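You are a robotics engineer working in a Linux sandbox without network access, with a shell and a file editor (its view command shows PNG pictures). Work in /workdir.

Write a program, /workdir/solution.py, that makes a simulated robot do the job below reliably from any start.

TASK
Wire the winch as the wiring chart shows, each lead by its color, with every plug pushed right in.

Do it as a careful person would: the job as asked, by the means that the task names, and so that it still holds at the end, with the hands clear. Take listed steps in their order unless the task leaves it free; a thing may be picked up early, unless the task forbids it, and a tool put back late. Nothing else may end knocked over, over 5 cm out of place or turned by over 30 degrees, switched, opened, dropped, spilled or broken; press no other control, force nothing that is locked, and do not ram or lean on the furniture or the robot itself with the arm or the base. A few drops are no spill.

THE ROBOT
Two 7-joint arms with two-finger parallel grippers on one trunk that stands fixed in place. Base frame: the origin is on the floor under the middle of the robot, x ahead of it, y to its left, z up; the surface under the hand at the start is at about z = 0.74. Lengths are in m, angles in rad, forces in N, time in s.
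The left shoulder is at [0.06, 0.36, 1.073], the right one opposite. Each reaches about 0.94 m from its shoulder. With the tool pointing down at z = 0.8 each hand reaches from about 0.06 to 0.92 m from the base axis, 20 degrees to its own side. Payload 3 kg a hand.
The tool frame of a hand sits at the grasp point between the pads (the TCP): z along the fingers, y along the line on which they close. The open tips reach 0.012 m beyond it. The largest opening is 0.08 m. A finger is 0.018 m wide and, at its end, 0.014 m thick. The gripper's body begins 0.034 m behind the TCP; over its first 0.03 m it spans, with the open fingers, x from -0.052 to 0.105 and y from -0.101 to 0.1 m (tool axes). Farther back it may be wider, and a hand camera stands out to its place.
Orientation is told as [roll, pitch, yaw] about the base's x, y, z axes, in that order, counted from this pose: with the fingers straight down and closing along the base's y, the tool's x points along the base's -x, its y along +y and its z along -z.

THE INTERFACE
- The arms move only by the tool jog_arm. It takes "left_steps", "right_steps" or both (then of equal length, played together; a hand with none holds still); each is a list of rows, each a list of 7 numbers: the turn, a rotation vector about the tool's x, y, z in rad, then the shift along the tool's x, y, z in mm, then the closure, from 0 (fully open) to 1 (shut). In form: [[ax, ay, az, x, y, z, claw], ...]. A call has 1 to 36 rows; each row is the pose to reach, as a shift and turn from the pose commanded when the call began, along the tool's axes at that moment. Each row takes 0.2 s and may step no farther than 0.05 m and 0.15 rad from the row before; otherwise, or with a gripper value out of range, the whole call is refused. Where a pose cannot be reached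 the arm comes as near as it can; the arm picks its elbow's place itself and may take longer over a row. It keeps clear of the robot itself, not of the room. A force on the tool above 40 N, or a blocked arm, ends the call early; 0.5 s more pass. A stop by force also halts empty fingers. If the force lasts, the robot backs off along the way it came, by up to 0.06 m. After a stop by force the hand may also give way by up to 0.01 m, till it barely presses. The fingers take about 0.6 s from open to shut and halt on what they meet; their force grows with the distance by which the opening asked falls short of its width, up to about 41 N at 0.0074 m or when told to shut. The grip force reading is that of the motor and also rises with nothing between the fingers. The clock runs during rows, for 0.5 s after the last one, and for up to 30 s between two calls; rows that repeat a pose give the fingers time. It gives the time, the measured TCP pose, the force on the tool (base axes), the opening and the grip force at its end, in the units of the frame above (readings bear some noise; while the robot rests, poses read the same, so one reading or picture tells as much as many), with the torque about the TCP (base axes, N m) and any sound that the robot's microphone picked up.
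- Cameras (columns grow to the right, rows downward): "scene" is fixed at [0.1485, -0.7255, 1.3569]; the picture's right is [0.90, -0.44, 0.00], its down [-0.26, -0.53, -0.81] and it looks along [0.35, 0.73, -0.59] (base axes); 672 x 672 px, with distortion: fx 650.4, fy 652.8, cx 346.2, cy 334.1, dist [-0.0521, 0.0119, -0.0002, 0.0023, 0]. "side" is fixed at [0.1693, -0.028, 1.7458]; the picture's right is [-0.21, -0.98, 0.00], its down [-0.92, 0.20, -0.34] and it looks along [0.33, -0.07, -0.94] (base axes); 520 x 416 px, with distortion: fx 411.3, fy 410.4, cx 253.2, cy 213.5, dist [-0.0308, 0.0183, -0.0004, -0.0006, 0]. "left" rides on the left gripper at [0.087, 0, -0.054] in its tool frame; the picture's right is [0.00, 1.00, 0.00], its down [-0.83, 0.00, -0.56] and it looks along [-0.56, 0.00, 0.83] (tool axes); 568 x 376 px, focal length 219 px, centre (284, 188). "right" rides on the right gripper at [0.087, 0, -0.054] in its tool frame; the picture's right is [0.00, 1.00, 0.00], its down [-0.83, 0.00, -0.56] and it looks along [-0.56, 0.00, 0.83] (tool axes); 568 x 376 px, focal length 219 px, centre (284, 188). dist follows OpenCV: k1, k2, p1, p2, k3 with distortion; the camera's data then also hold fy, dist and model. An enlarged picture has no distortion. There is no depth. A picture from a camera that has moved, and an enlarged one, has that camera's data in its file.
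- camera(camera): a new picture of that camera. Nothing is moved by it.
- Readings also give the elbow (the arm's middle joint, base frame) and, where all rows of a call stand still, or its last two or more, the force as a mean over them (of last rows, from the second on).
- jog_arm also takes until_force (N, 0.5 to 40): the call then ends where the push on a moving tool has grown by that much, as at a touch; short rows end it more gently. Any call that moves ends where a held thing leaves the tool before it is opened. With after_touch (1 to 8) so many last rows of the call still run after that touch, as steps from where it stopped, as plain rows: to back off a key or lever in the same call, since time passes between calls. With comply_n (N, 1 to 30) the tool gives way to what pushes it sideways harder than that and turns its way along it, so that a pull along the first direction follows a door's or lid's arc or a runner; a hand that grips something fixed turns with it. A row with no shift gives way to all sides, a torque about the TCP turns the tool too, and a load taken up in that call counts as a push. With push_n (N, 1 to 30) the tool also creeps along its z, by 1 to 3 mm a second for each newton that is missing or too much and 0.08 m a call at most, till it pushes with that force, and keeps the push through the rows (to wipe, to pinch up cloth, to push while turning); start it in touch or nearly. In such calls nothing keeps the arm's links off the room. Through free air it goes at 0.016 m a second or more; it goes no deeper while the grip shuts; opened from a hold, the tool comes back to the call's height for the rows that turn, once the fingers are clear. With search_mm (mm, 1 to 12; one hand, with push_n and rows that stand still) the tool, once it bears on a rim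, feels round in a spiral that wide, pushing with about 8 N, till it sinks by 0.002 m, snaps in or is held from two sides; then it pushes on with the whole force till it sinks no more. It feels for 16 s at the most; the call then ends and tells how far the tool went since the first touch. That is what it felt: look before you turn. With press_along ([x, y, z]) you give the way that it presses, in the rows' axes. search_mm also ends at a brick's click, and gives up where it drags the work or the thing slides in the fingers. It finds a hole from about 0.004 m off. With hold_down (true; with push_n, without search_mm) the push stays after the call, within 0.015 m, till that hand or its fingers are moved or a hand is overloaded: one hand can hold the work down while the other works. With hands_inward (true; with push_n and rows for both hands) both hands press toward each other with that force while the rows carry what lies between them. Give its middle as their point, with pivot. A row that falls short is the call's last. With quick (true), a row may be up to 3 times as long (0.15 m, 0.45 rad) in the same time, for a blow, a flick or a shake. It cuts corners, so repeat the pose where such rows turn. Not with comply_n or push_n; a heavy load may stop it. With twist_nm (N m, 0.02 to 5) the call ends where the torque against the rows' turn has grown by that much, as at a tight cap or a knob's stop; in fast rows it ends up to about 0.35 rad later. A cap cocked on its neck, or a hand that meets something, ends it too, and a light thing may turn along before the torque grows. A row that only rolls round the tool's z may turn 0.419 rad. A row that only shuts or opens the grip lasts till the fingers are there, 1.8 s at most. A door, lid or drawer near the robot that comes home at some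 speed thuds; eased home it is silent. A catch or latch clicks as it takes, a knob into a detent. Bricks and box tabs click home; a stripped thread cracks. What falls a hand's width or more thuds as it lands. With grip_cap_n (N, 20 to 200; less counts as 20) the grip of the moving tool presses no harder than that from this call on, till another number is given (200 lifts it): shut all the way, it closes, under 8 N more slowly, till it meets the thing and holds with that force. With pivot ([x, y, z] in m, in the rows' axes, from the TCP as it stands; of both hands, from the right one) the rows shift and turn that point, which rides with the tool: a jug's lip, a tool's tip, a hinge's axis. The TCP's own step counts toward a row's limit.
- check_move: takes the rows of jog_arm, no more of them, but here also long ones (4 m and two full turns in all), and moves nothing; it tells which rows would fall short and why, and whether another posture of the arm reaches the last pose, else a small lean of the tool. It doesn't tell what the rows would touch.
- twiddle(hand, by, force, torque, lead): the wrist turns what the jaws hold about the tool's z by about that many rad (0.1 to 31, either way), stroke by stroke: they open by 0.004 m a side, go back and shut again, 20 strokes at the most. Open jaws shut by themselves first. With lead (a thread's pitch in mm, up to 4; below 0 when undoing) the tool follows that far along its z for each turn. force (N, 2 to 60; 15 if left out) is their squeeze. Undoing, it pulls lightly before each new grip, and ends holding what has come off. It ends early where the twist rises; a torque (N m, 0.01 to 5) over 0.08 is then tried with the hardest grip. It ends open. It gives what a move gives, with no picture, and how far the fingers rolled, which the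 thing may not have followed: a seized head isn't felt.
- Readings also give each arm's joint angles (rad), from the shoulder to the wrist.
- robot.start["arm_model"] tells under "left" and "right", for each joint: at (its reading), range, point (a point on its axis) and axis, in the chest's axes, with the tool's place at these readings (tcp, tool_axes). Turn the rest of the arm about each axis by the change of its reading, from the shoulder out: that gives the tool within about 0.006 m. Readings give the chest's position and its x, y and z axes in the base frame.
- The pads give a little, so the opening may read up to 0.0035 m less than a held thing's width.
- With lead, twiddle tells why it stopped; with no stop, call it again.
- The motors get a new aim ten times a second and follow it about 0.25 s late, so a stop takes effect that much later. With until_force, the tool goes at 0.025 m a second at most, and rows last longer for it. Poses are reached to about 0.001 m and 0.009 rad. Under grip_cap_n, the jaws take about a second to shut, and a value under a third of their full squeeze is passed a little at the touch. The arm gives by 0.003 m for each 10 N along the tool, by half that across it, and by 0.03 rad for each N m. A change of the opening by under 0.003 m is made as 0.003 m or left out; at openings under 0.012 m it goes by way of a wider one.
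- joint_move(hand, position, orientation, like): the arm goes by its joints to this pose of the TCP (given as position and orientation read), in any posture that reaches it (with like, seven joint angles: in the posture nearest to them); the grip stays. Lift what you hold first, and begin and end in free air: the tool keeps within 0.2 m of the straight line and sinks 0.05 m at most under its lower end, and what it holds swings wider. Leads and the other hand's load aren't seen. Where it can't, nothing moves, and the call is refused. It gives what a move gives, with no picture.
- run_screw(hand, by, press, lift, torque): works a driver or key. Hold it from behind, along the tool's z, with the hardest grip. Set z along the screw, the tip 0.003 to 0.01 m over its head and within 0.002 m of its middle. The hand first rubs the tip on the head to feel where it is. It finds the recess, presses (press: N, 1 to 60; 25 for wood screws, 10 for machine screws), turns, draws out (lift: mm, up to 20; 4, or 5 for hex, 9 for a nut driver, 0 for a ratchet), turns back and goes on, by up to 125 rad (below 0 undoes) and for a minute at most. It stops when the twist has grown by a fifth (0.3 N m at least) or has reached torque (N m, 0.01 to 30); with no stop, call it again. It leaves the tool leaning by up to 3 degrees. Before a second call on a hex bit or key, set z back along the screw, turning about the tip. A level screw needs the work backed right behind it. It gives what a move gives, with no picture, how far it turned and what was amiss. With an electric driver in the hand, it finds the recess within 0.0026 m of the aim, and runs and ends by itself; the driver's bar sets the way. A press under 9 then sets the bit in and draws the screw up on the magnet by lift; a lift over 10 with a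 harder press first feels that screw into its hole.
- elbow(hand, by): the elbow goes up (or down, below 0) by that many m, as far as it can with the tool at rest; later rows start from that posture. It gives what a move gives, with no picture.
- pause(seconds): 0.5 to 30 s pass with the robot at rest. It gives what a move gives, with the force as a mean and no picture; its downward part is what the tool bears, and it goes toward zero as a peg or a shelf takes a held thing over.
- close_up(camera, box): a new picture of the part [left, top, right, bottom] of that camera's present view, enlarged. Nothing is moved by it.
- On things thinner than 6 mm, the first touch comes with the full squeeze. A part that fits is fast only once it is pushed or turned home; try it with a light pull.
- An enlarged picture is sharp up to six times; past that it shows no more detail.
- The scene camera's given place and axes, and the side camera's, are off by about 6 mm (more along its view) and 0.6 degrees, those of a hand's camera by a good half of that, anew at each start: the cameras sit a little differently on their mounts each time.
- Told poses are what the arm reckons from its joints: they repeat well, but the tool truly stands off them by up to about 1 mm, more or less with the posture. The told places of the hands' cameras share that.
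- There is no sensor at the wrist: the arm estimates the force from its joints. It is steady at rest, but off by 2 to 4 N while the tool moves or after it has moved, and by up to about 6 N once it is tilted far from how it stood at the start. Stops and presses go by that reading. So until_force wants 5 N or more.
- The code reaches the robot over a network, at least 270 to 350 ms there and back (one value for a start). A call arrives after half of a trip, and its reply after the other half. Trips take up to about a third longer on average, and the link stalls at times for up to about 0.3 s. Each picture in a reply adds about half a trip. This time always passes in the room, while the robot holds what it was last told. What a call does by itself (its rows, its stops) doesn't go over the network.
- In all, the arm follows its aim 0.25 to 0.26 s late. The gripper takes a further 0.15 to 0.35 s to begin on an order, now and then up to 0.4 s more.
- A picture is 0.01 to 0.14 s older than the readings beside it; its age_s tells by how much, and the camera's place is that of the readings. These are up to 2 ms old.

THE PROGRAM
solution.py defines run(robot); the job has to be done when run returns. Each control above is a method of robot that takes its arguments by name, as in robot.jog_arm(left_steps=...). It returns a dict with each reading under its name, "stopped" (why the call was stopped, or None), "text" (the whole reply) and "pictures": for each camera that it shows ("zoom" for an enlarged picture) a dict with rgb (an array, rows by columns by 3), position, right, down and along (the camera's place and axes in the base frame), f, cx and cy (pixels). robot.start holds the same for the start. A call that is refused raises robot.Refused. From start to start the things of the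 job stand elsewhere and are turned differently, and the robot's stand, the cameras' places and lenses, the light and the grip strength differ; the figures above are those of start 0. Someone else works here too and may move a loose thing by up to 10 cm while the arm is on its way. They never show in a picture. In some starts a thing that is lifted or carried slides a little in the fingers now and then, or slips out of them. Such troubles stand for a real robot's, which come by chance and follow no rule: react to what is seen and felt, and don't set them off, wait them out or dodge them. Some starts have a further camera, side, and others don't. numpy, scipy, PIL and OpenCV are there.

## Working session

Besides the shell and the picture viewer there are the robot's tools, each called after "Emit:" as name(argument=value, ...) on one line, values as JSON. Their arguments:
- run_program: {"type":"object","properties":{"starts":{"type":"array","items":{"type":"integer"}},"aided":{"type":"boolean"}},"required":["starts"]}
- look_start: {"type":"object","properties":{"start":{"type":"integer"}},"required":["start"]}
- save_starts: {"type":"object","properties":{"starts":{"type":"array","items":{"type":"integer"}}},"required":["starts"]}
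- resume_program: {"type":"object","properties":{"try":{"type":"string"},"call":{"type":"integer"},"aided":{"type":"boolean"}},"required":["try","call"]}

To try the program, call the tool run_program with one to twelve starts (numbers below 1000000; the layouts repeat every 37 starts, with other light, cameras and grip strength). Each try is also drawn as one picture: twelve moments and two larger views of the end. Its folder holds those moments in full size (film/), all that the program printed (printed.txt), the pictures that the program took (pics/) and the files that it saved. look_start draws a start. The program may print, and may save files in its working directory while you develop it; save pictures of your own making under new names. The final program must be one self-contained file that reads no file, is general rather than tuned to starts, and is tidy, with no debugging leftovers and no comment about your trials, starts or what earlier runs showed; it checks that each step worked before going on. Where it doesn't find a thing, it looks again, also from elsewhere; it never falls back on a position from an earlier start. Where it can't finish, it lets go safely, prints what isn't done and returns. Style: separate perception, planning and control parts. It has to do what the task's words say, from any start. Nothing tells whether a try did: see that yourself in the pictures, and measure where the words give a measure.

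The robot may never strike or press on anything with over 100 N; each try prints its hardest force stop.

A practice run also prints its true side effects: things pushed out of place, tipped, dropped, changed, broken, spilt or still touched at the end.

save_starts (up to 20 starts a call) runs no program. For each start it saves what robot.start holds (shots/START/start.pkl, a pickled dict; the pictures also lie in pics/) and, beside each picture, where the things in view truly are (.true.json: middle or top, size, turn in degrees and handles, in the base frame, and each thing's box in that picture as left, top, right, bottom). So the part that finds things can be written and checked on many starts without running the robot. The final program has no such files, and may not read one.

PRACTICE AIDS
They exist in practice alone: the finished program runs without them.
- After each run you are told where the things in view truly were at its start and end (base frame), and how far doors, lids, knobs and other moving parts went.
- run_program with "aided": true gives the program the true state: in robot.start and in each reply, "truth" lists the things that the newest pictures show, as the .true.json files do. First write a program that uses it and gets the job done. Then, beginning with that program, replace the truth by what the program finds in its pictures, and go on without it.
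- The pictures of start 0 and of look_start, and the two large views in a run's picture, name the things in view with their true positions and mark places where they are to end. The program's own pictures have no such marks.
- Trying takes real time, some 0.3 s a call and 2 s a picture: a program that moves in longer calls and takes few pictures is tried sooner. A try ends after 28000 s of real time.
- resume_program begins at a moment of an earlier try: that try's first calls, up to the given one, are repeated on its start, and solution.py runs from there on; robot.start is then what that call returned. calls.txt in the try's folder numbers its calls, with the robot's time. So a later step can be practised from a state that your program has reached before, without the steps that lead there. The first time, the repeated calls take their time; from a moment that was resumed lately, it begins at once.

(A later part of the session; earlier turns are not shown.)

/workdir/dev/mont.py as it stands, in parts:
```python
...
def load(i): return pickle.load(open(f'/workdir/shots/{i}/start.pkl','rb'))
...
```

```bash
cd /workdir && cmp dev/final_a.txt solution.py && md5sum solution.py && wc -l solution.py && ls
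```

```text
1a7fcf50535ce206b5394bdb3b3ada55  solution.py
1348 solution.py
__pycache__
dev
pics
runs
shots
solution.py
start0
v
```

Emit:
run_program(starts=[790538,66597,193878,140969,454434,572391,302625,465315,662933,127322,699528,305997])

```text
start 790538: the program ran to its end; ended at 713 s after 330 calls; force stops 0; side effects: none; picture: runs/033_start790538/film.png
truly, at the start (base frame, m): green winch lead middle [0.533, -0.028, 0.744]; green bullet plug middle [0.63, 0.044, 0.747], turned -69.0 degrees; green bullet plug middle [0.651, -0.016, 0.748], turned -69.0 degrees; red winch lead middle [0.536, -0.194, 0.744]; red bullet plug middle [0.655, -0.188, 0.747], turned -102.0 degrees; red bullet plug middle [0.642, -0.25, 0.747], turned -102.0 degrees; black winch lead middle [0.579, -0.082, 0.745]; black bullet plug middle [0.698, -0.077, 0.747], turned -103.0 degrees; black bullet plug middle [0.684, -0.139, 0.747], turned -104.0 degrees; yellow winch lead middle [0.539, 0.346, 0.746]; yellow bullet plug middle [0.635, 0.4, 0.75], turned 128.0 degrees; yellow bullet plug middle [0.65, 0.344, 0.747], turned 81.0 degrees; blue winch lead middle [0.565, 0.248, 0.744]; blue bullet plug middle [0.681, 0.221, 0.747], turned -118.0 degrees; blue bullet plug middle [0.651, 0.165, 0.747], turned -119.0 degrees
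truly, at the end (base frame, m): green winch lead middle [0.645, 0.272, 0.765]; green bullet plug middle [0.734, 0.395, 0.782], turned -90.0 degrees; green bullet plug middle [0.734, 0.14, 0.782], turned -90.0 degrees; red winch lead middle [0.644, 0.178, 0.764]; red bullet plug middle [0.734, 0.05, 0.782], turned -91.0 degrees; red bullet plug middle [0.734, 0.293, 0.782], turned -89.0 degrees; black winch lead middle [0.655, 0.189, 0.771]; black bullet plug middle [0.734, 0.095, 0.782], turned -91.0 degrees; black bullet plug middle [0.734, 0.237, 0.782], turned -90.0 degrees; yellow winch lead middle [0.62, -0.089, 0.773]; yellow bullet plug middle [0.734, -0.139, 0.782], turned 90.0 degrees; yellow bullet plug middle [0.734, -0.04, 0.782], turned 90.0 degrees; blue winch lead middle [0.644, -0.075, 0.769]; blue bullet plug middle [0.734, -0.191, 0.782], turned -90.0 degrees; blue bullet plug middle [0.734, 0.005, 0.782], turned -90.0 degrees
Trying again: stopped (left hand): the held thing left the tool.
All plugs are home.

start 66597: the program ran to its end; ended at 714 s after 324 calls; force stops 0; side effects: none; picture: runs/033_start66597/film.png
truly, at the start (base frame, m): green winch lead middle [0.59, -0.035, 0.743]; green bullet plug middle [0.709, -0.05, 0.747], turned -113.0 degrees; green bullet plug middle [0.684, -0.109, 0.747], turned -113.0 degrees; red winch lead middle [0.576, -0.336, 0.744]; red bullet plug middle [0.695, -0.326, 0.747], turned -101.0 degrees; red bullet plug middle [0.683, -0.389, 0.747], turned -101.0 degrees; black winch lead middle [0.616, -0.17, 0.744]; black bullet plug middle [0.736, -0.16, 0.747], turned -101.0 degrees; black bullet plug middle [0.723, -0.223, 0.747], turned -101.0 degrees; yellow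 winch lead middle [0.515, 0.29, 0.744]; yellow bullet plug middle [0.627, 0.249, 0.747], turned -126.0 degrees; yellow bullet plug middle [0.59, 0.197, 0.747], turned -126.0 degrees; blue winch lead middle [0.586, 0.078, 0.744]; blue bullet plug middle [0.702, 0.105, 0.747], turned -92.0 degrees; blue bullet plug middle [0.7, 0.041, 0.747], turned -92.0 degrees
truly, at the end (base frame, m): green winch lead middle [0.695, 0.171, 0.765]; green bullet plug middle [0.784, 0.295, 0.782], turned -90.0 degrees; green bullet plug middle [0.784, 0.04, 0.782], turned -90.0 degrees; red winch lead middle [0.695, 0.078, 0.764]; red bullet plug middle [0.784, -0.05, 0.782], turned -91.0 degrees; red bullet plug middle [0.784, 0.193, 0.782], turned -89.0 degrees; black winch lead middle [0.704, 0.088, 0.771]; black bullet plug middle [0.784, -0.005, 0.782], turned -91.0 degrees; black bullet plug middle [0.784, 0.137, 0.782], turned -89.0 degrees; yellow winch lead middle [0.672, -0.188, 0.762]; yellow bullet plug middle [0.784, -0.14, 0.782], turned -90.0 degrees; yellow bullet plug middle [0.784, -0.239, 0.782], turned -90.0 degrees; blue winch lead middle [0.689, -0.184, 0.772]; blue bullet plug middle [0.784, -0.291, 0.782], turned -91.0 degrees; blue bullet plug middle [0.784, -0.095, 0.782], turned -90.0 degrees
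Trying again: stopped in row 4 (left hand): the held thing left the tool.
Trying again: stopped in row 4 (left hand): the held thing left the tool.
All plugs are home.

start 193878: the program ran to its end; ended at 694 s after 334 calls; force stops 0; side effects: none; picture: runs/033_start193878/film.png
truly, at the start (base frame, m): green winch lead middle [0.488, 0.039, 0.743]; green bullet plug middle [0.603, 0.005, 0.747], turned -122.0 degrees; green bullet plug middle [0.569, -0.049, 0.747], turned -122.0 degrees; red winch lead middle [0.399, -0.23, 0.745]; red bullet plug middle [0.514, -0.24, 0.747], turned 92.0 degrees; red bullet plug middle [0.479, -0.298, 0.75], turned 41.0 degrees; black winch lead middle [0.456, -0.155, 0.744]; black bullet plug middle [0.567, -0.11, 0.747], turned -83.0 degrees; black bullet plug middle [0.574, -0.173, 0.747], turned -83.0 degrees; yellow winch lead middle [0.439, 0.29, 0.744]; yellow bullet plug middle [0.553, 0.324, 0.747], turned -89.0 degrees; yellow bullet plug middle [0.555, 0.26, 0.747], turned -89.0 degrees; blue winch lead middle [0.505, 0.187, 0.744]; blue bullet plug middle [0.622, 0.214, 0.747], turned -92.0 degrees; blue bullet plug middle [0.619, 0.151, 0.747], turned -92.0 degrees
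truly, at the end (base frame, m): green winch lead middle [0.596, 0.224, 0.766]; green bullet plug middle [0.684, 0.345, 0.782], turned -90.0 degrees; green bullet plug middle [0.684, 0.09, 0.782], turned -90.0 degrees; red winch lead middle [0.596, 0.131, 0.765]; red bullet plug middle [0.684, 0.243, 0.782], turned 91.0 degrees; red bullet plug middle [0.684, 0.0, 0.782], turned 89.0 degrees; black winch lead middle [0.606, 0.139, 0.773]; black bullet plug middle [0.684, 0.045, 0.782], turned -91.0 degrees; black bullet plug middle [0.684, 0.187, 0.782], turned -89.0 degrees; yellow winch lead middle [0.572, -0.137, 0.763]; yellow bullet plug middle [0.684, -0.09, 0.782], turned -90.0 degrees; yellow bullet plug middle [0.684, -0.189, 0.782], turned -90.0 degrees; blue winch lead middle [0.589, -0.134, 0.772]; blue bullet plug middle [0.684, -0.241, 0.782], turned -91.0 degrees; blue bullet plug middle [0.684, -0.045, 0.782], turned -90.0 degrees
All plugs are home.

start 140969: the program ran to its end; ended at 655 s after 303 calls; force stops 0; side effects: none; picture: runs/033_start140969/film.png
truly, at the start (base frame, m): green winch lead middle [0.439, 0.038, 0.743]; green bullet plug middle [0.558, 0.057, 0.747], turned -97.0 degrees; green bullet plug middle [0.55, -0.007, 0.747], turned -97.0 degrees; red winch lead middle [0.467, -0.189, 0.744]; red bullet plug middle [0.585, -0.169, 0.747], turned -96.0 degrees; red bullet plug middle [0.579, -0.233, 0.747], turned -96.0 degrees; black winch lead middle [0.374, -0.059, 0.744]; black bullet plug middle [0.494, -0.055, 0.747], turned -104.0 degrees; black bullet plug middle [0.479, -0.117, 0.747], turned -104.0 degrees; yellow winch lead middle [0.456, 0.372, 0.744]; yellow bullet plug middle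 [0.574, 0.388, 0.747], turned -98.0 degrees; yellow bullet plug middle [0.566, 0.325, 0.747], turned -98.0 degrees; blue winch lead middle [0.449, 0.191, 0.744]; blue bullet plug middle [0.565, 0.222, 0.747], turned -91.0 degrees; blue bullet plug middle [0.564, 0.158, 0.747], turned -91.0 degrees
truly, at the end (base frame, m): green winch lead middle [0.545, 0.271, 0.765]; green bullet plug middle [0.634, 0.395, 0.782], turned -90.0 degrees; green bullet plug middle [0.634, 0.14, 0.782], turned -90.0 degrees; red winch lead middle [0.544, 0.177, 0.764]; red bullet plug middle [0.634, 0.05, 0.782], turned -91.0 degrees; red bullet plug middle [0.634, 0.293, 0.782], turned -90.0 degrees; black winch lead middle [0.556, 0.189, 0.77]; black bullet plug middle [0.634, 0.095, 0.782], turned -91.0 degrees; black bullet plug middle [0.634, 0.237, 0.782], turned -90.0 degrees; yellow winch lead middle [0.522, -0.087, 0.763]; yellow bullet plug middle [0.634, -0.04, 0.782], turned -90.0 degrees; yellow bullet plug middle [0.634, -0.139, 0.782], turned -90.0 degrees; blue winch lead middle [0.539, -0.085, 0.772]; blue bullet plug middle [0.634, -0.191, 0.782], turned -90.0 degrees; blue bullet plug middle [0.634, 0.005, 0.782], turned -90.0 degrees
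All plugs are home.

start 454434: the program ran to its end; ended at 646 s after 304 calls; force stops 1, the hardest at 40 N; side effects: none; picture: runs/033_start454434/film.png
truly, at the start (base frame, m): green winch lead middle [0.416, -0.048, 0.743]; green bullet plug middle [0.536, -0.038, 0.747], turned -101.0 degrees; green bullet plug middle [0.524, -0.101, 0.747], turned -101.0 degrees; red winch lead middle [0.411, -0.377, 0.744]; red bullet plug middle [0.509, -0.308, 0.747], turned -70.0 degrees; red bullet plug middle [0.53, -0.368, 0.747], turned -70.0 degrees; black winch lead middle [0.429, -0.222, 0.744]; black bullet plug middle [0.54, -0.177, 0.747], turned -83.0 degrees; black bullet plug middle [0.547, -0.241, 0.747], turned -83.0 degrees; yellow winch lead middle [0.417, 0.24, 0.744]; yellow bullet plug middle [0.529, 0.282, 0.747], turned -85.0 degrees; yellow bullet plug middle [0.534, 0.218, 0.747], turned -85.0 degrees; blue winch lead middle [0.435, 0.089, 0.744]; blue bullet plug middle [0.527, 0.165, 0.747], turned -66.0 degrees; blue bullet plug middle [0.553, 0.106, 0.747], turned -66.0 degrees
truly, at the end (base frame, m): green winch lead middle [0.546, 0.172, 0.765]; green bullet plug middle [0.634, 0.295, 0.782], turned -90.0 degrees; green bullet plug middle [0.634, 0.04, 0.782], turned -90.0 degrees; red winch lead middle [0.545, 0.078, 0.763]; red bullet plug middle [0.634, -0.05, 0.782], turned -91.0 degrees; red bullet plug middle [0.634, 0.193, 0.782], turned -90.0 degrees; black winch lead middle [0.555, 0.088, 0.771]; black bullet plug middle [0.634, -0.005, 0.782], turned -91.0 degrees; black bullet plug middle [0.634, 0.137, 0.782], turned -90.0 degrees; yellow winch lead middle [0.522, -0.188, 0.763];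 yellow bullet plug middle [0.634, -0.14, 0.782], turned -90.0 degrees; yellow bullet plug middle [0.634, -0.239, 0.782], turned -90.0 degrees; blue winch lead middle [0.54, -0.185, 0.772]; blue bullet plug middle [0.634, -0.291, 0.782], turned -91.0 degrees; blue bullet plug middle [0.634, -0.095, 0.782], turned -90.0 degrees
All plugs are home.

start 572391: the program ran to its end; ended at 634 s after 301 calls; force stops 0; side effects: none; picture: runs/033_start572391/film.png
truly, at the start (base frame, m): green winch lead middle [0.567, 0.093, 0.743]; green bullet plug middle [0.678, 0.138, 0.747], turned -83.0 degrees; green bullet plug middle [0.685, 0.074, 0.747], turned -83.0 degrees; red winch lead middle [0.604, -0.134, 0.746]; red bullet plug middle [0.717, -0.11, 0.748], turned -93.0 degrees; red bullet plug middle [0.72, -0.146, 0.747], turned -81.0 degrees; black winch lead middle [0.597, -0.063, 0.746]; black bullet plug middle [0.701, 0.003, 0.747], turned -71.0 degrees; black bullet plug middle [0.711, -0.057, 0.748], turned -69.0 degrees; yellow winch lead middle [0.617, 0.472, 0.744]; yellow bullet plug middle [0.72, 0.534, 0.747], turned -74.0 degrees; yellow bullet plug middle [0.737, 0.472, 0.747], turned -74.0 degrees; blue winch lead middle [0.516, 0.295, 0.744]; blue bullet plug middle [0.636, 0.294, 0.747], turned -106.0 degrees; blue bullet plug middle [0.618, 0.233, 0.747], turned -106.0 degrees
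truly, at the end (base frame, m): green winch lead middle [0.695, 0.369, 0.764]; green bullet plug middle [0.784, 0.495, 0.782], turned -90.0 degrees; green bullet plug middle [0.784, 0.24, 0.782], turned -90.0 degrees; red winch lead middle [0.7, 0.277, 0.765]; red bullet plug middle [0.784, 0.15, 0.782], turned -91.0 degrees; red bullet plug middle [0.784, 0.393, 0.782], turned -90.0 degrees; black winch lead middle [0.691, 0.272, 0.768]; black bullet plug middle [0.784, 0.195, 0.782], turned -91.0 degrees; black bullet plug middle [0.784, 0.337, 0.782], turned -89.0 degrees; yellow winch lead middle [0.672, 0.013, 0.763]; yellow bullet plug middle [0.784, 0.06, 0.782], turned -90.0 degrees; yellow bullet plug middle [0.784, -0.039, 0.782], turned -90.0 degrees; blue winch lead middle [0.689, 0.015, 0.772]; blue bullet plug middle [0.784, -0.091, 0.782], turned -91.0 degrees; blue bullet plug middle [0.784, 0.105, 0.782], turned -90.0 degrees
All plugs are home.

start 302625: the program ran to its end; ended at 648 s after 300 calls; force stops 0; side effects: none; picture: runs/033_start302625/film.png
truly, at the start (base frame, m): green winch lead middle [0.56, 0.063, 0.743]; green bullet plug middle [0.674, 0.099, 0.747], turned -88.0 degrees; green bullet plug middle [0.677, 0.035, 0.747], turned -88.0 degrees; red winch lead middle [0.52, -0.206, 0.744]; red bullet plug middle [0.626, -0.151, 0.747], turned -78.0 degrees; red bullet plug middle [0.639, -0.214, 0.747], turned -78.0 degrees; black winch lead middle [0.55, -0.034, 0.744]; black bullet plug middle [0.669, -0.04, 0.747], turned -108.0 degrees; black bullet plug middle [0.649, -0.1, 0.747], turned -108.0 degrees; yellow winch lead middle [0.565, 0.348, 0.744]; yellow bullet plug middle [0.675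, 0.395, 0.747], turned -83.0 degrees; yellow bullet plug middle [0.683, 0.331, 0.747], turned -83.0 degrees; blue winch lead middle [0.521, 0.185, 0.744]; blue bullet plug middle [0.634, 0.223, 0.747], turned -87.0 degrees; blue bullet plug middle [0.638, 0.159, 0.747], turned -87.0 degrees
truly, at the end (base frame, m): green winch lead middle [0.645, 0.322, 0.765]; green bullet plug middle [0.734, 0.445, 0.782], turned -90.0 degrees; green bullet plug middle [0.734, 0.19, 0.782], turned -90.0 degrees; red winch lead middle [0.645, 0.228, 0.764]; red bullet plug middle [0.734, 0.1, 0.782], turned -91.0 degrees; black winch lead middle [0.654, 0.237, 0.771]; black bullet plug middle [0.734, 0.145, 0.782], turned -91.0 degrees; black bullet plug middle [0.734, 0.287, 0.782], turned -90.0 degrees; yellow winch lead middle [0.622, -0.037, 0.763]; yellow bullet plug middle [0.734, 0.01, 0.782], turned -90.0 degrees; yellow bullet plug middle [0.734, -0.089, 0.782], turned -90.0 degrees; blue winch lead middle [0.639, -0.035, 0.772]; blue bullet plug middle [0.734, -0.141, 0.782], turned -91.0 degrees; blue bullet plug middle [0.734, 0.055, 0.782], turned -90.0 degrees
All plugs are home.

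start 465315: the program ran to its end; ended at 616 s after 294 calls; force stops 0; side effects: none; picture: runs/033_start465315/film.png
truly, at the start (base frame, m): green winch lead middle [0.588, 0.142, 0.743]; green bullet plug middle [0.697, 0.194, 0.747], turned -80.0 degrees; green bullet plug middle [0.708, 0.131, 0.747], turned -80.0 degrees; red winch lead middle [0.587, -0.207, 0.744]; red bullet plug middle [0.68, -0.132, 0.747], turned -67.0 degrees; red bullet plug middle [0.705, -0.19, 0.747], turned -67.0 degrees; black winch lead middle [0.532, -0.017, 0.744]; black bullet plug middle [0.615, 0.069, 0.747], turned -60.0 degrees; black bullet plug middle [0.647, 0.013, 0.747], turned -60.0 degrees; yellow winch lead middle [0.538, 0.383, 0.745]; yellow bullet plug middle [0.636, 0.46, 0.747], turned -63.0 degrees; yellow bullet plug middle [0.642, 0.416, 0.748], turned -54.0 degrees; blue winch lead middle [0.564, 0.314, 0.746]; blue bullet plug middle [0.674, 0.341, 0.747], turned -94.0 degrees; blue bullet plug middle [0.683, 0.286, 0.747], turned -90.0 degrees
truly, at the end (base frame, m): green winch lead middle [0.695, 0.371, 0.765]; green bullet plug middle [0.784, 0.495, 0.782], turned -90.0 degrees; green bullet plug middle [0.784, 0.24, 0.782], turned -90.0 degrees; red winch lead middle [0.694, 0.278, 0.764]; red bullet plug middle [0.784, 0.15, 0.782], turned -91.0 degrees; red bullet plug middle [0.784, 0.393, 0.782], turned -90.0 degrees; black winch lead middle [0.704, 0.287, 0.771]; black bullet plug middle [0.784, 0.195, 0.782], turned -91.0 degrees; black bullet plug middle [0.784, 0.337, 0.782], turned -89.0 degrees; yellow winch lead middle [0.67, 0.011, 0.774]; yellow bullet plug middle [0.784, -0.039, 0.782], turned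 90.0 degrees; yellow bullet plug middle [0.784, 0.06, 0.782], turned 90.0 degrees; blue winch lead middle [0.694, 0.025, 0.77]; blue bullet plug middle [0.784, -0.091, 0.782], turned -90.0 degrees; blue bullet plug middle [0.784, 0.105, 0.782], turned -90.0 degrees
All plugs are home.

start 662933: the program ran to its end; ended at 653 s after 306 calls; force stops 0; side effects: none; picture: runs/033_start662933/film.png
truly, at the start (base frame, m): green winch lead middle [0.534, 0.037, 0.743]; green bullet plug middle [0.654, 0.053, 0.747], turned -95.0 degrees; green bullet plug middle [0.644, -0.01, 0.747], turned -99.0 degrees; red winch lead middle [0.594, -0.334, 0.744]; red bullet plug middle [0.712, -0.313, 0.747], turned -96.0 degrees; red bullet plug middle [0.706, -0.377, 0.747], turned -96.0 degrees; black winch lead middle [0.533, -0.05, 0.744]; black bullet plug middle [0.651, -0.069, 0.747], turned -115.0 degrees; black bullet plug middle [0.624, -0.127, 0.747], turned -115.0 degrees; yellow winch lead middle [0.512, 0.318, 0.744]; yellow bullet plug middle [0.624, 0.359, 0.747], turned -86.0 degrees; yellow bullet plug middle [0.629, 0.295, 0.747], turned -86.0 degrees; blue winch lead middle [0.538, 0.122, 0.745]; blue bullet plug middle [0.628, 0.199, 0.747], turned -65.0 degrees; blue bullet plug middle [0.655, 0.147, 0.747], turned -64.0 degrees
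truly, at the end (base frame, m): green winch lead middle [0.645, 0.221, 0.765]; green bullet plug middle [0.734, 0.345, 0.782], turned -90.0 degrees; green bullet plug middle [0.734, 0.09, 0.782], turned -90.0 degrees; red winch lead middle [0.644, 0.127, 0.764]; red bullet plug middle [0.734, 0.0, 0.782], turned -91.0 degrees; red bullet plug middle [0.734, 0.243, 0.782], turned -90.0 degrees; black winch lead middle [0.655, 0.138, 0.77]; black bullet plug middle [0.734, 0.045, 0.782], turned -91.0 degrees; black bullet plug middle [0.734, 0.187, 0.782], turned -90.0 degrees; yellow winch lead middle [0.622, -0.138, 0.763]; yellow bullet plug middle [0.734, -0.09, 0.782], turned -90.0 degrees; yellow bullet plug middle [0.734, -0.189, 0.782], turned -90.0 degrees; blue winch lead middle [0.638, -0.135, 0.771]; blue bullet plug middle [0.734, -0.241, 0.782], turned -91.0 degrees; blue bullet plug middle [0.734, -0.045, 0.782], turned -90.0 degrees
All plugs are home.

start 127322: the program ran to its end; ended at 736 s after 339 calls; force stops 0; side effects: none; picture: runs/033_start127322/film.png
truly, at the start (base frame, m): green winch lead middle [0.574, 0.101, 0.743]; green bullet plug middle [0.682, 0.152, 0.747], turned -80.0 degrees; green bullet plug middle [0.693, 0.089, 0.747], turned -81.0 degrees; red winch lead middle [0.544, -0.201, 0.744]; red bullet plug middle [0.645, -0.136, 0.747], turned -73.0 degrees; red bullet plug middle [0.664, -0.198, 0.747], turned -73.0 degrees; black winch lead middle [0.562, 0.04, 0.746]; black bullet plug middle [0.666, -0.014, 0.747], turned -131.0 degrees; black bullet plug middle [0.639, -0.048, 0.747], turned -125.0 degrees; yellow winch lead middle [0.52, 0.418, 0.744]; yellow bullet plug middle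 [0.638, 0.437, 0.747], turned -97.0 degrees; yellow bullet plug middle [0.63, 0.373, 0.747], turned -97.0 degrees; blue winch lead middle [0.597, 0.283, 0.744]; blue bullet plug middle [0.716, 0.278, 0.747], turned -108.0 degrees; blue bullet plug middle [0.696, 0.217, 0.747], turned -108.0 degrees
truly, at the end (base frame, m): green winch lead middle [0.694, 0.32, 0.766]; green bullet plug middle [0.784, 0.445, 0.782], turned -90.0 degrees; green bullet plug middle [0.784, 0.19, 0.782], turned -90.0 degrees; red winch lead middle [0.694, 0.227, 0.764]; red bullet plug middle [0.784, 0.1, 0.782], turned -91.0 degrees; red bullet plug middle [0.784, 0.343, 0.782], turned -89.0 degrees; black winch lead middle [0.705, 0.237, 0.77]; black bullet plug middle [0.784, 0.145, 0.782], turned -91.0 degrees; black bullet plug middle [0.784, 0.287, 0.782], turned -90.0 degrees; yellow winch lead middle [0.672, -0.037, 0.764]; yellow bullet plug middle [0.784, 0.01, 0.782], turned -90.0 degrees; yellow bullet plug middle [0.784, -0.089, 0.782], turned -90.0 degrees; blue winch lead middle [0.69, -0.035, 0.772]; blue bullet plug middle [0.784, -0.141, 0.782], turned -91.0 degrees; blue bullet plug middle [0.784, 0.055, 0.782], turned -90.0 degrees
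Trying again: stopped (left hand): the held thing left the tool.
All plugs are home.

start 699528: the program ran to its end; ended at 681 s after 306 calls; force stops 1, the hardest at 40 N; side effects: none; picture: runs/033_start699528/film.png
truly, at the start (base frame, m): green winch lead middle [0.59, 0.0, 0.743]; green bullet plug middle [0.711, 0.021, 0.747], turned -95.0 degrees; green bullet plug middle [0.7, -0.041, 0.747], turned -95.0 degrees; red winch lead middle [0.631, -0.327, 0.744]; red bullet plug middle [0.75, -0.308, 0.747], turned -97.0 degrees; red bullet plug middle [0.742, -0.372, 0.747], turned -97.0 degrees; black winch lead middle [0.594, -0.122, 0.744]; black bullet plug middle [0.709, -0.148, 0.747], turned -117.0 degrees; black bullet plug middle [0.689, -0.193, 0.747], turned -113.0 degrees; yellow winch lead middle [0.6, 0.345, 0.744]; yellow bullet plug middle [0.716, 0.316, 0.747], turned -120.0 degrees; yellow bullet plug middle [0.685, 0.26, 0.747], turned -120.0 degrees; blue winch lead middle [0.571, 0.128, 0.744]; blue bullet plug middle [0.684, 0.168, 0.747], turned -86.0 degrees; blue bullet plug middle [0.688, 0.104, 0.747], turned -86.0 degrees
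truly, at the end (base frame, m): green winch lead middle [0.695, 0.22, 0.764]; green bullet plug middle [0.784, 0.345, 0.782], turned -90.0 degrees; green bullet plug middle [0.784, 0.09, 0.782], turned -90.0 degrees; red winch lead middle [0.694, 0.127, 0.764]; red bullet plug middle [0.784, 0.0, 0.782], turned -91.0 degrees; red bullet plug middle [0.784, 0.243, 0.782], turned -89.0 degrees; black winch lead middle [0.704, 0.137, 0.77]; black bullet plug middle [0.784, 0.045, 0.782], turned -91.0 degrees; black bullet plug middle [0.784, 0.187, 0.782], turned -90.0 degrees; yellow winch lead middle [0.672, -0.136, 0.761]; yellow bullet plug middle [0.784, -0.09, 0.782], turned -90.0 degrees; yellow bullet plug middle [0.784, -0.189, 0.782], turned -90.0 degrees; blue winch lead middle [0.69, -0.129, 0.77]; blue bullet plug middle [0.784, -0.241, 0.782], turned -90.0 degrees; blue bullet plug middle [0.784, -0.045, 0.782], turned -90.0 degrees
All plugs are home.

start 305997: the program ran to its end; ended at 647 s after 304 calls; force stops 0; side effects: none; picture: runs/033_start305997/film.png
truly, at the start (base frame, m): green winch lead middle [0.484, 0.038, 0.743]; green bullet plug middle [0.603, 0.051, 0.747], turned -100.0 degrees; green bullet plug middle [0.593, -0.013, 0.747], turned -100.0 degrees; red winch lead middle [0.503, -0.211, 0.744]; red bullet plug middle [0.617, -0.247, 0.747], turned -124.0 degrees; red bullet plug middle [0.581, -0.301, 0.747], turned -123.0 degrees; black winch lead middle [0.461, -0.158, 0.746]; black bullet plug middle [0.555, -0.084, 0.747], turned -66.0 degrees; black bullet plug middle [0.574, -0.131, 0.748], turned -62.0 degrees; yellow winch lead middle [0.519, 0.296, 0.744]; yellow bullet plug middle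 [0.633, 0.329, 0.747], turned -89.0 degrees; yellow bullet plug middle [0.634, 0.265, 0.747], turned -89.0 degrees; blue winch lead middle [0.483, 0.172, 0.744]; blue bullet plug middle [0.6, 0.198, 0.747], turned -93.0 degrees; blue bullet plug middle [0.597, 0.134, 0.747], turned -93.0 degrees
truly, at the end (base frame, m): green winch lead middle [0.595, 0.222, 0.764]; green bullet plug middle [0.684, 0.345, 0.782], turned -90.0 degrees; green bullet plug middle [0.684, 0.09, 0.782], turned -90.0 degrees; red winch lead middle [0.595, 0.128, 0.763]; red bullet plug middle [0.684, 0.0, 0.782], turned -91.0 degrees; red bullet plug middle [0.684, 0.243, 0.782], turned -89.0 degrees; black winch lead middle [0.604, 0.138, 0.771]; black bullet plug middle [0.684, 0.045, 0.782], turned -91.0 degrees; black bullet plug middle [0.684, 0.187, 0.782], turned -90.0 degrees; yellow winch lead middle [0.572, -0.137, 0.763]; yellow bullet plug middle [0.684, -0.09, 0.782], turned -90.0 degrees; yellow bullet plug middle [0.684, -0.189, 0.782], turned -90.0 degrees; blue winch lead middle [0.59, -0.134, 0.772]; blue bullet plug middle [0.684, -0.241, 0.782], turned -90.0 degrees; blue bullet plug middle [0.684, -0.045, 0.782], turned -90.0 degrees
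All plugs are home.
```

View /workdir/runs/033_start302625/film.png

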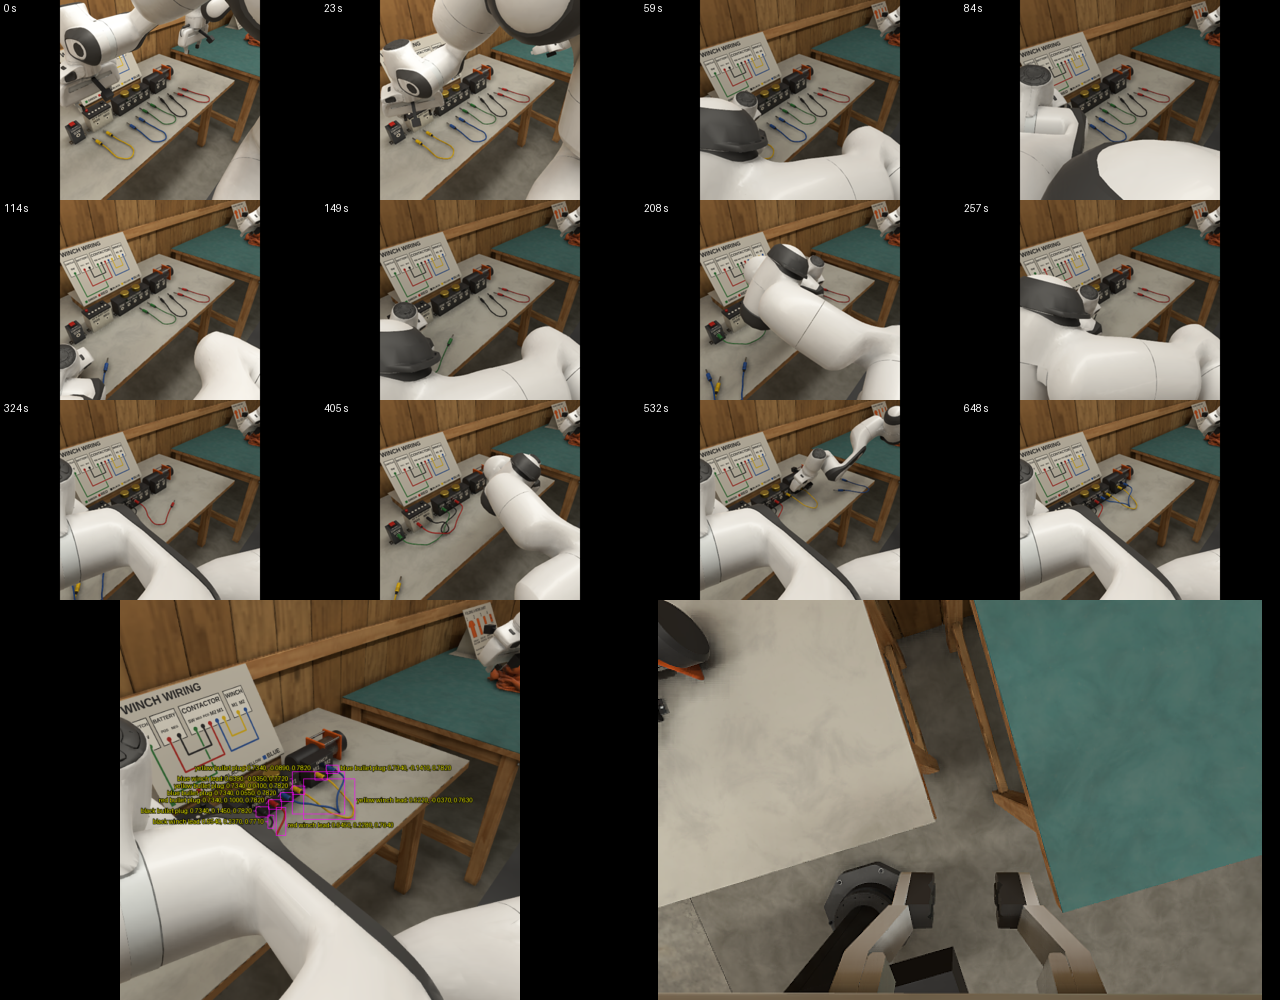

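```bash
cd /workdir/runs && ls 033_start302625 033_start302625/film && ls 033_start302625/pics | tail -12 && for d in 033_start*; do echo "== $d"; cat $d/printed.txt; done; grep -n -i "40\b.*N\|force" 033_start454434/calls.txt | grep -i stop | head; grep -n -i stop 033_start699528/calls.txt | head -30
```

```text
033_start302625:
calls.txt
film
film.png
pics
printed.txt
solution.py

033_start302625/film:
00_0s.png
01_23s.png
02_59s.png
03_84s.png
04_114s.png
05_149s.png
06_208s.png
07_257s.png
08_324s.png
09_405s.png
10_532s.png
11_648s.png
330_zoom.json
330_zoom.png
335_zoom.json
335_zoom.png
337_zoom.json
337_zoom.png
339_zoom.json
339_zoom.png
341_zoom.json
341_zoom.png
343_zoom.json
343_zoom.png
== 033_start127322
Trying again: stopped (left hand): the held thing left the tool.
All plugs are home.
== 033_start140969
All plugs are home.
== 033_start193878
All plugs are home.
== 033_start302625
All plugs are home.
== 033_start305997
All plugs are home.
== 033_start454434
All plugs are home.
== 033_start465315
All plugs are home.
== 033_start572391
All plugs are home.
== 033_start662933
All plugs are home.
== 033_start66597
Trying again: stopped in row 4 (left hand): the held thing left the tool.
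Trying again: stopped in row 4 (left hand): the held thing left the tool.
All plugs are home.
== 033_start699528
All plugs are home.
== 033_start790538
Trying again: stopped (left hand): the held thing left the tool.
All plugs are home.
```

```bash
cd /workdir/runs/033_start302625 && tail -32 calls.txt | cut -c1-200 && python3 - <<'E'
import glob,json
from PIL import Image, ImageDraw
fs=sorted(glob.glob('pics/*.png'))[-12:]
W=420
sheet=Image.new('RGB',(W*4,320*3))
for i,f in enumerate(fs):
    im=Image.open(f).convert('RGB'); im.thumbnail((W,320))
    j=json.load(open(f[:-4]+'.json'))
    ImageDraw.Draw(im).text((3,3),f.split('/')[-1]+' '+str([round(v,3) for v in j.get('position',[])]),fill='white')
    sheet.paste(im,((i%4)*W,(i//4)*320))
sheet.save('/workdir/v/last302625.png')
E
```

```text
269 595.0 s joint_move
270 595.4 s close_up
271 597.4 s jog_arm
272 603.4 s jog_arm
273 604.9 s jog_arm
274 606.3 s jog_arm
275 606.7 s close_up
276 609.0 s joint_move
277 609.4 s close_up
278 612.3 s joint_move
279 612.7 s close_up
280 615.0 s joint_move
281 615.3 s close_up
282 617.2 s joint_move
283 617.5 s close_up
284 620.5 s joint_move
285 620.8 s close_up
286 624.2 s joint_move
287 627.1 s joint_move
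288 630.2 s joint_move
289 630.5 s close_up
290 632.7 s joint_move
291 633.0 s close_up
292 635.6 s joint_move
293 636.0 s close_up
294 637.9 s joint_move
295 638.2 s close_up
296 641.1 s joint_move
297 641.5 s close_up
298 643.0 s jog_arm
299 644.0 s jog_arm
300 647.9 s joint_move
```

View /workdir/v/last302625.png

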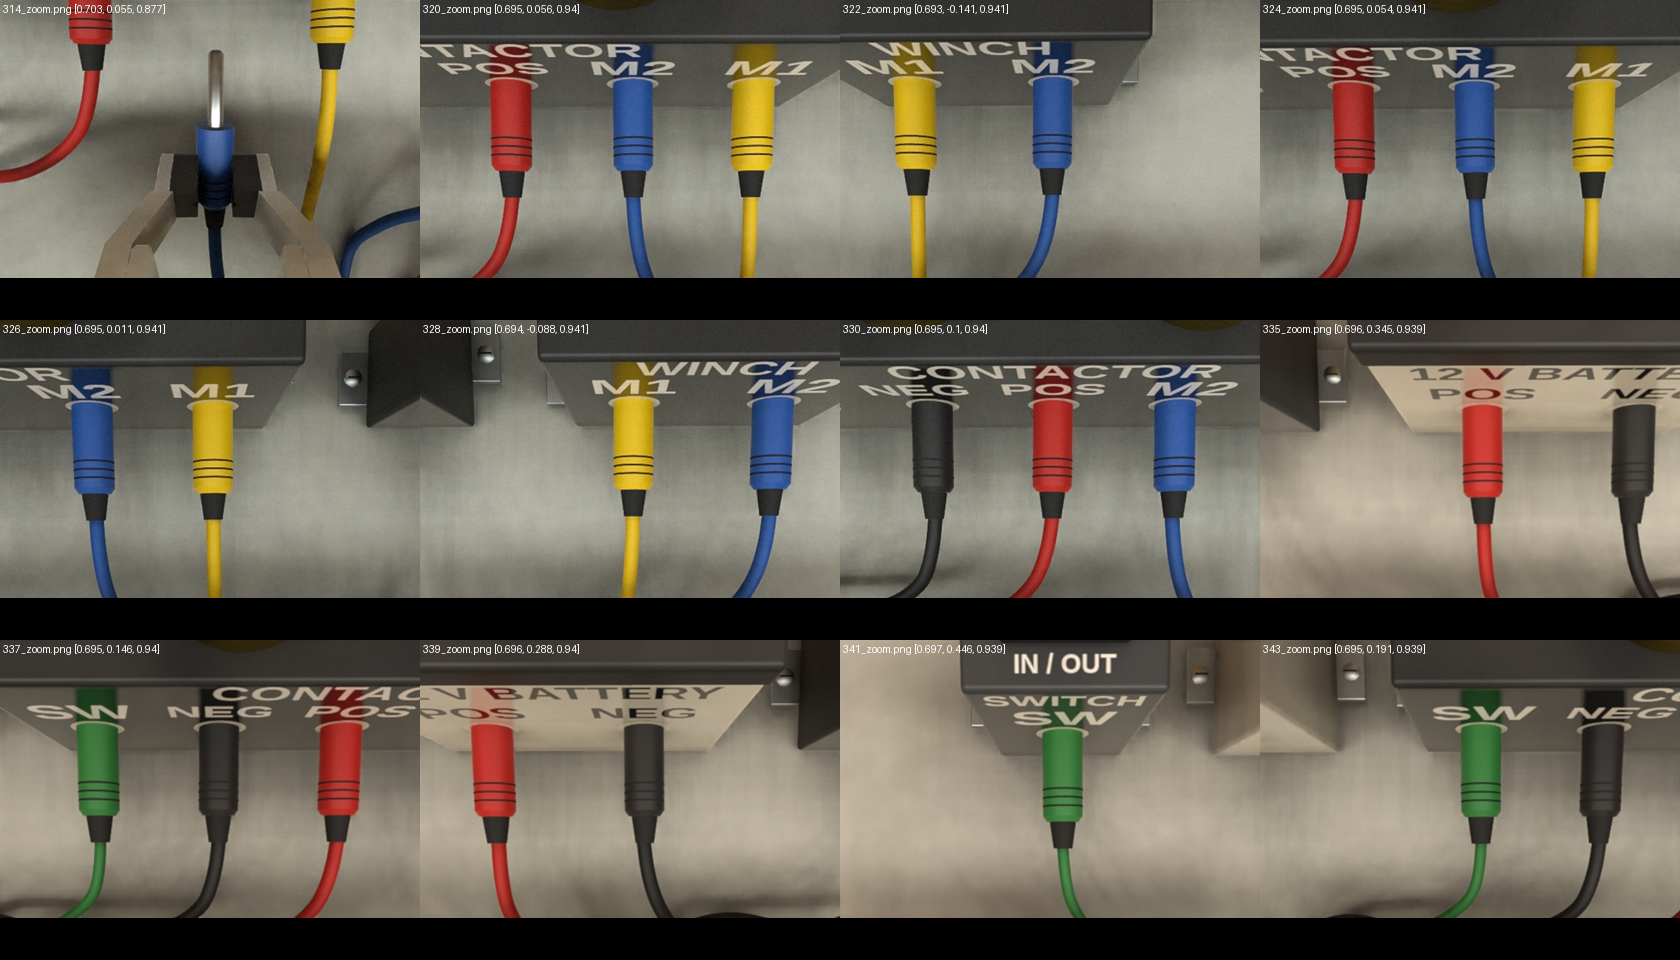

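```bash
cd /workdir/runs && python3 - <<'E'
import glob
from PIL import Image, ImageDraw
ds=sorted(glob.glob('033_start*'))
sheet=Image.new('RGB',(4*450,3*450))
for i,d in enumerate(ds):
    f=sorted(glob.glob(d+'/film/*.png'))[-1]
    im=Image.open(f).convert('RGB').resize((450,450),Image.LANCZOS)
    ImageDraw.Draw(im).text((3,3),d,fill='white')
    sheet.paste(im,((i%4)*450,(i//4)*450))
sheet.save('/workdir/v/end033.png')
E
head -5 033_start454434/calls.txt; grep -v -E "^[0-9]+ [0-9.]+ s [a-z_]+$" 033_start454434/calls.txt 033_start699528/calls.txt | head -20; cmp 033_start699528/solution.py ../solution.py && echo same
```

```text
1 2.1 s jog_arm
2 2.4 s close_up
3 3.0 s close_up
4 4.6 s jog_arm
5 5.0 s close_up
same
```

View /workdir/v/end033.png

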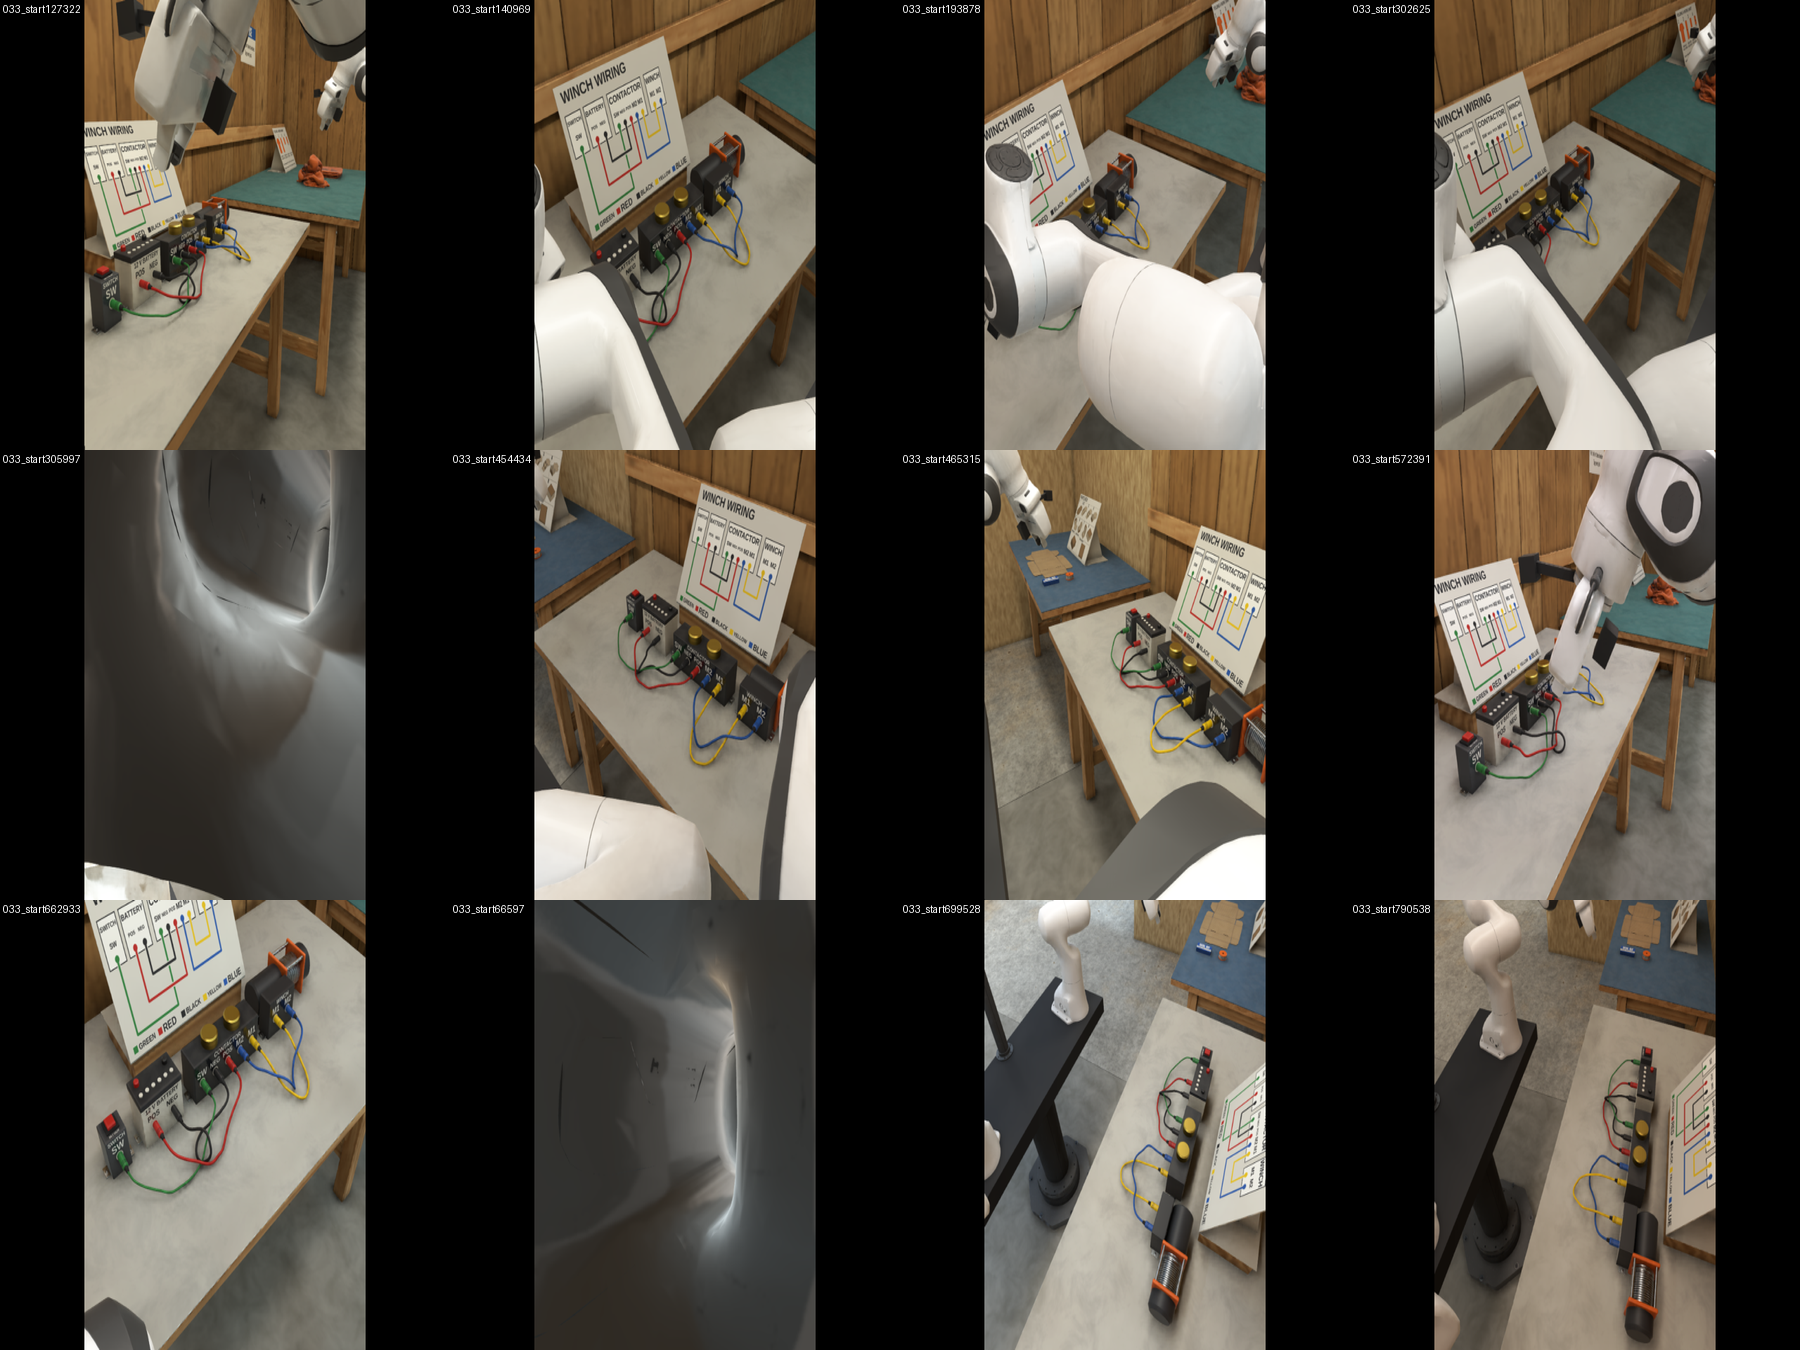

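```bash
cd /workdir/runs && python3 - <<'E'
import glob
from PIL import Image, ImageDraw
W,H=300,200
sheet=Image.new('RGB',(6*W,4*H+420))
for k,d in enumerate(['033_start305997','033_start66597']):
    fs=sorted(glob.glob(d+'/pics/*.png'))
    for i,f in enumerate(fs[-12:]):
        im=Image.open(f).convert('RGB'); im.thumbnail((W,H))
        ImageDraw.Draw(im).text((3,3),d[9:]+' '+f.split('/')[-1],fill='white')
        sheet.paste(im,((i%6)*W,(2*k+i//6)*H))
    f=sorted(glob.glob(d+'/film/*.png'))
    for j,g in enumerate([f[0],f[6]]):
        im=Image.open(g).convert('RGB'); im.thumbnail((450,420))
        ImageDraw.Draw(im).text((3,3),d[9:]+' '+g.split('/')[-1],fill='white')
        sheet.paste(im,((2*k+j)*450,4*H))
sheet.save('/workdir/v/end033b.png')
E
```

```text
(no output)
```

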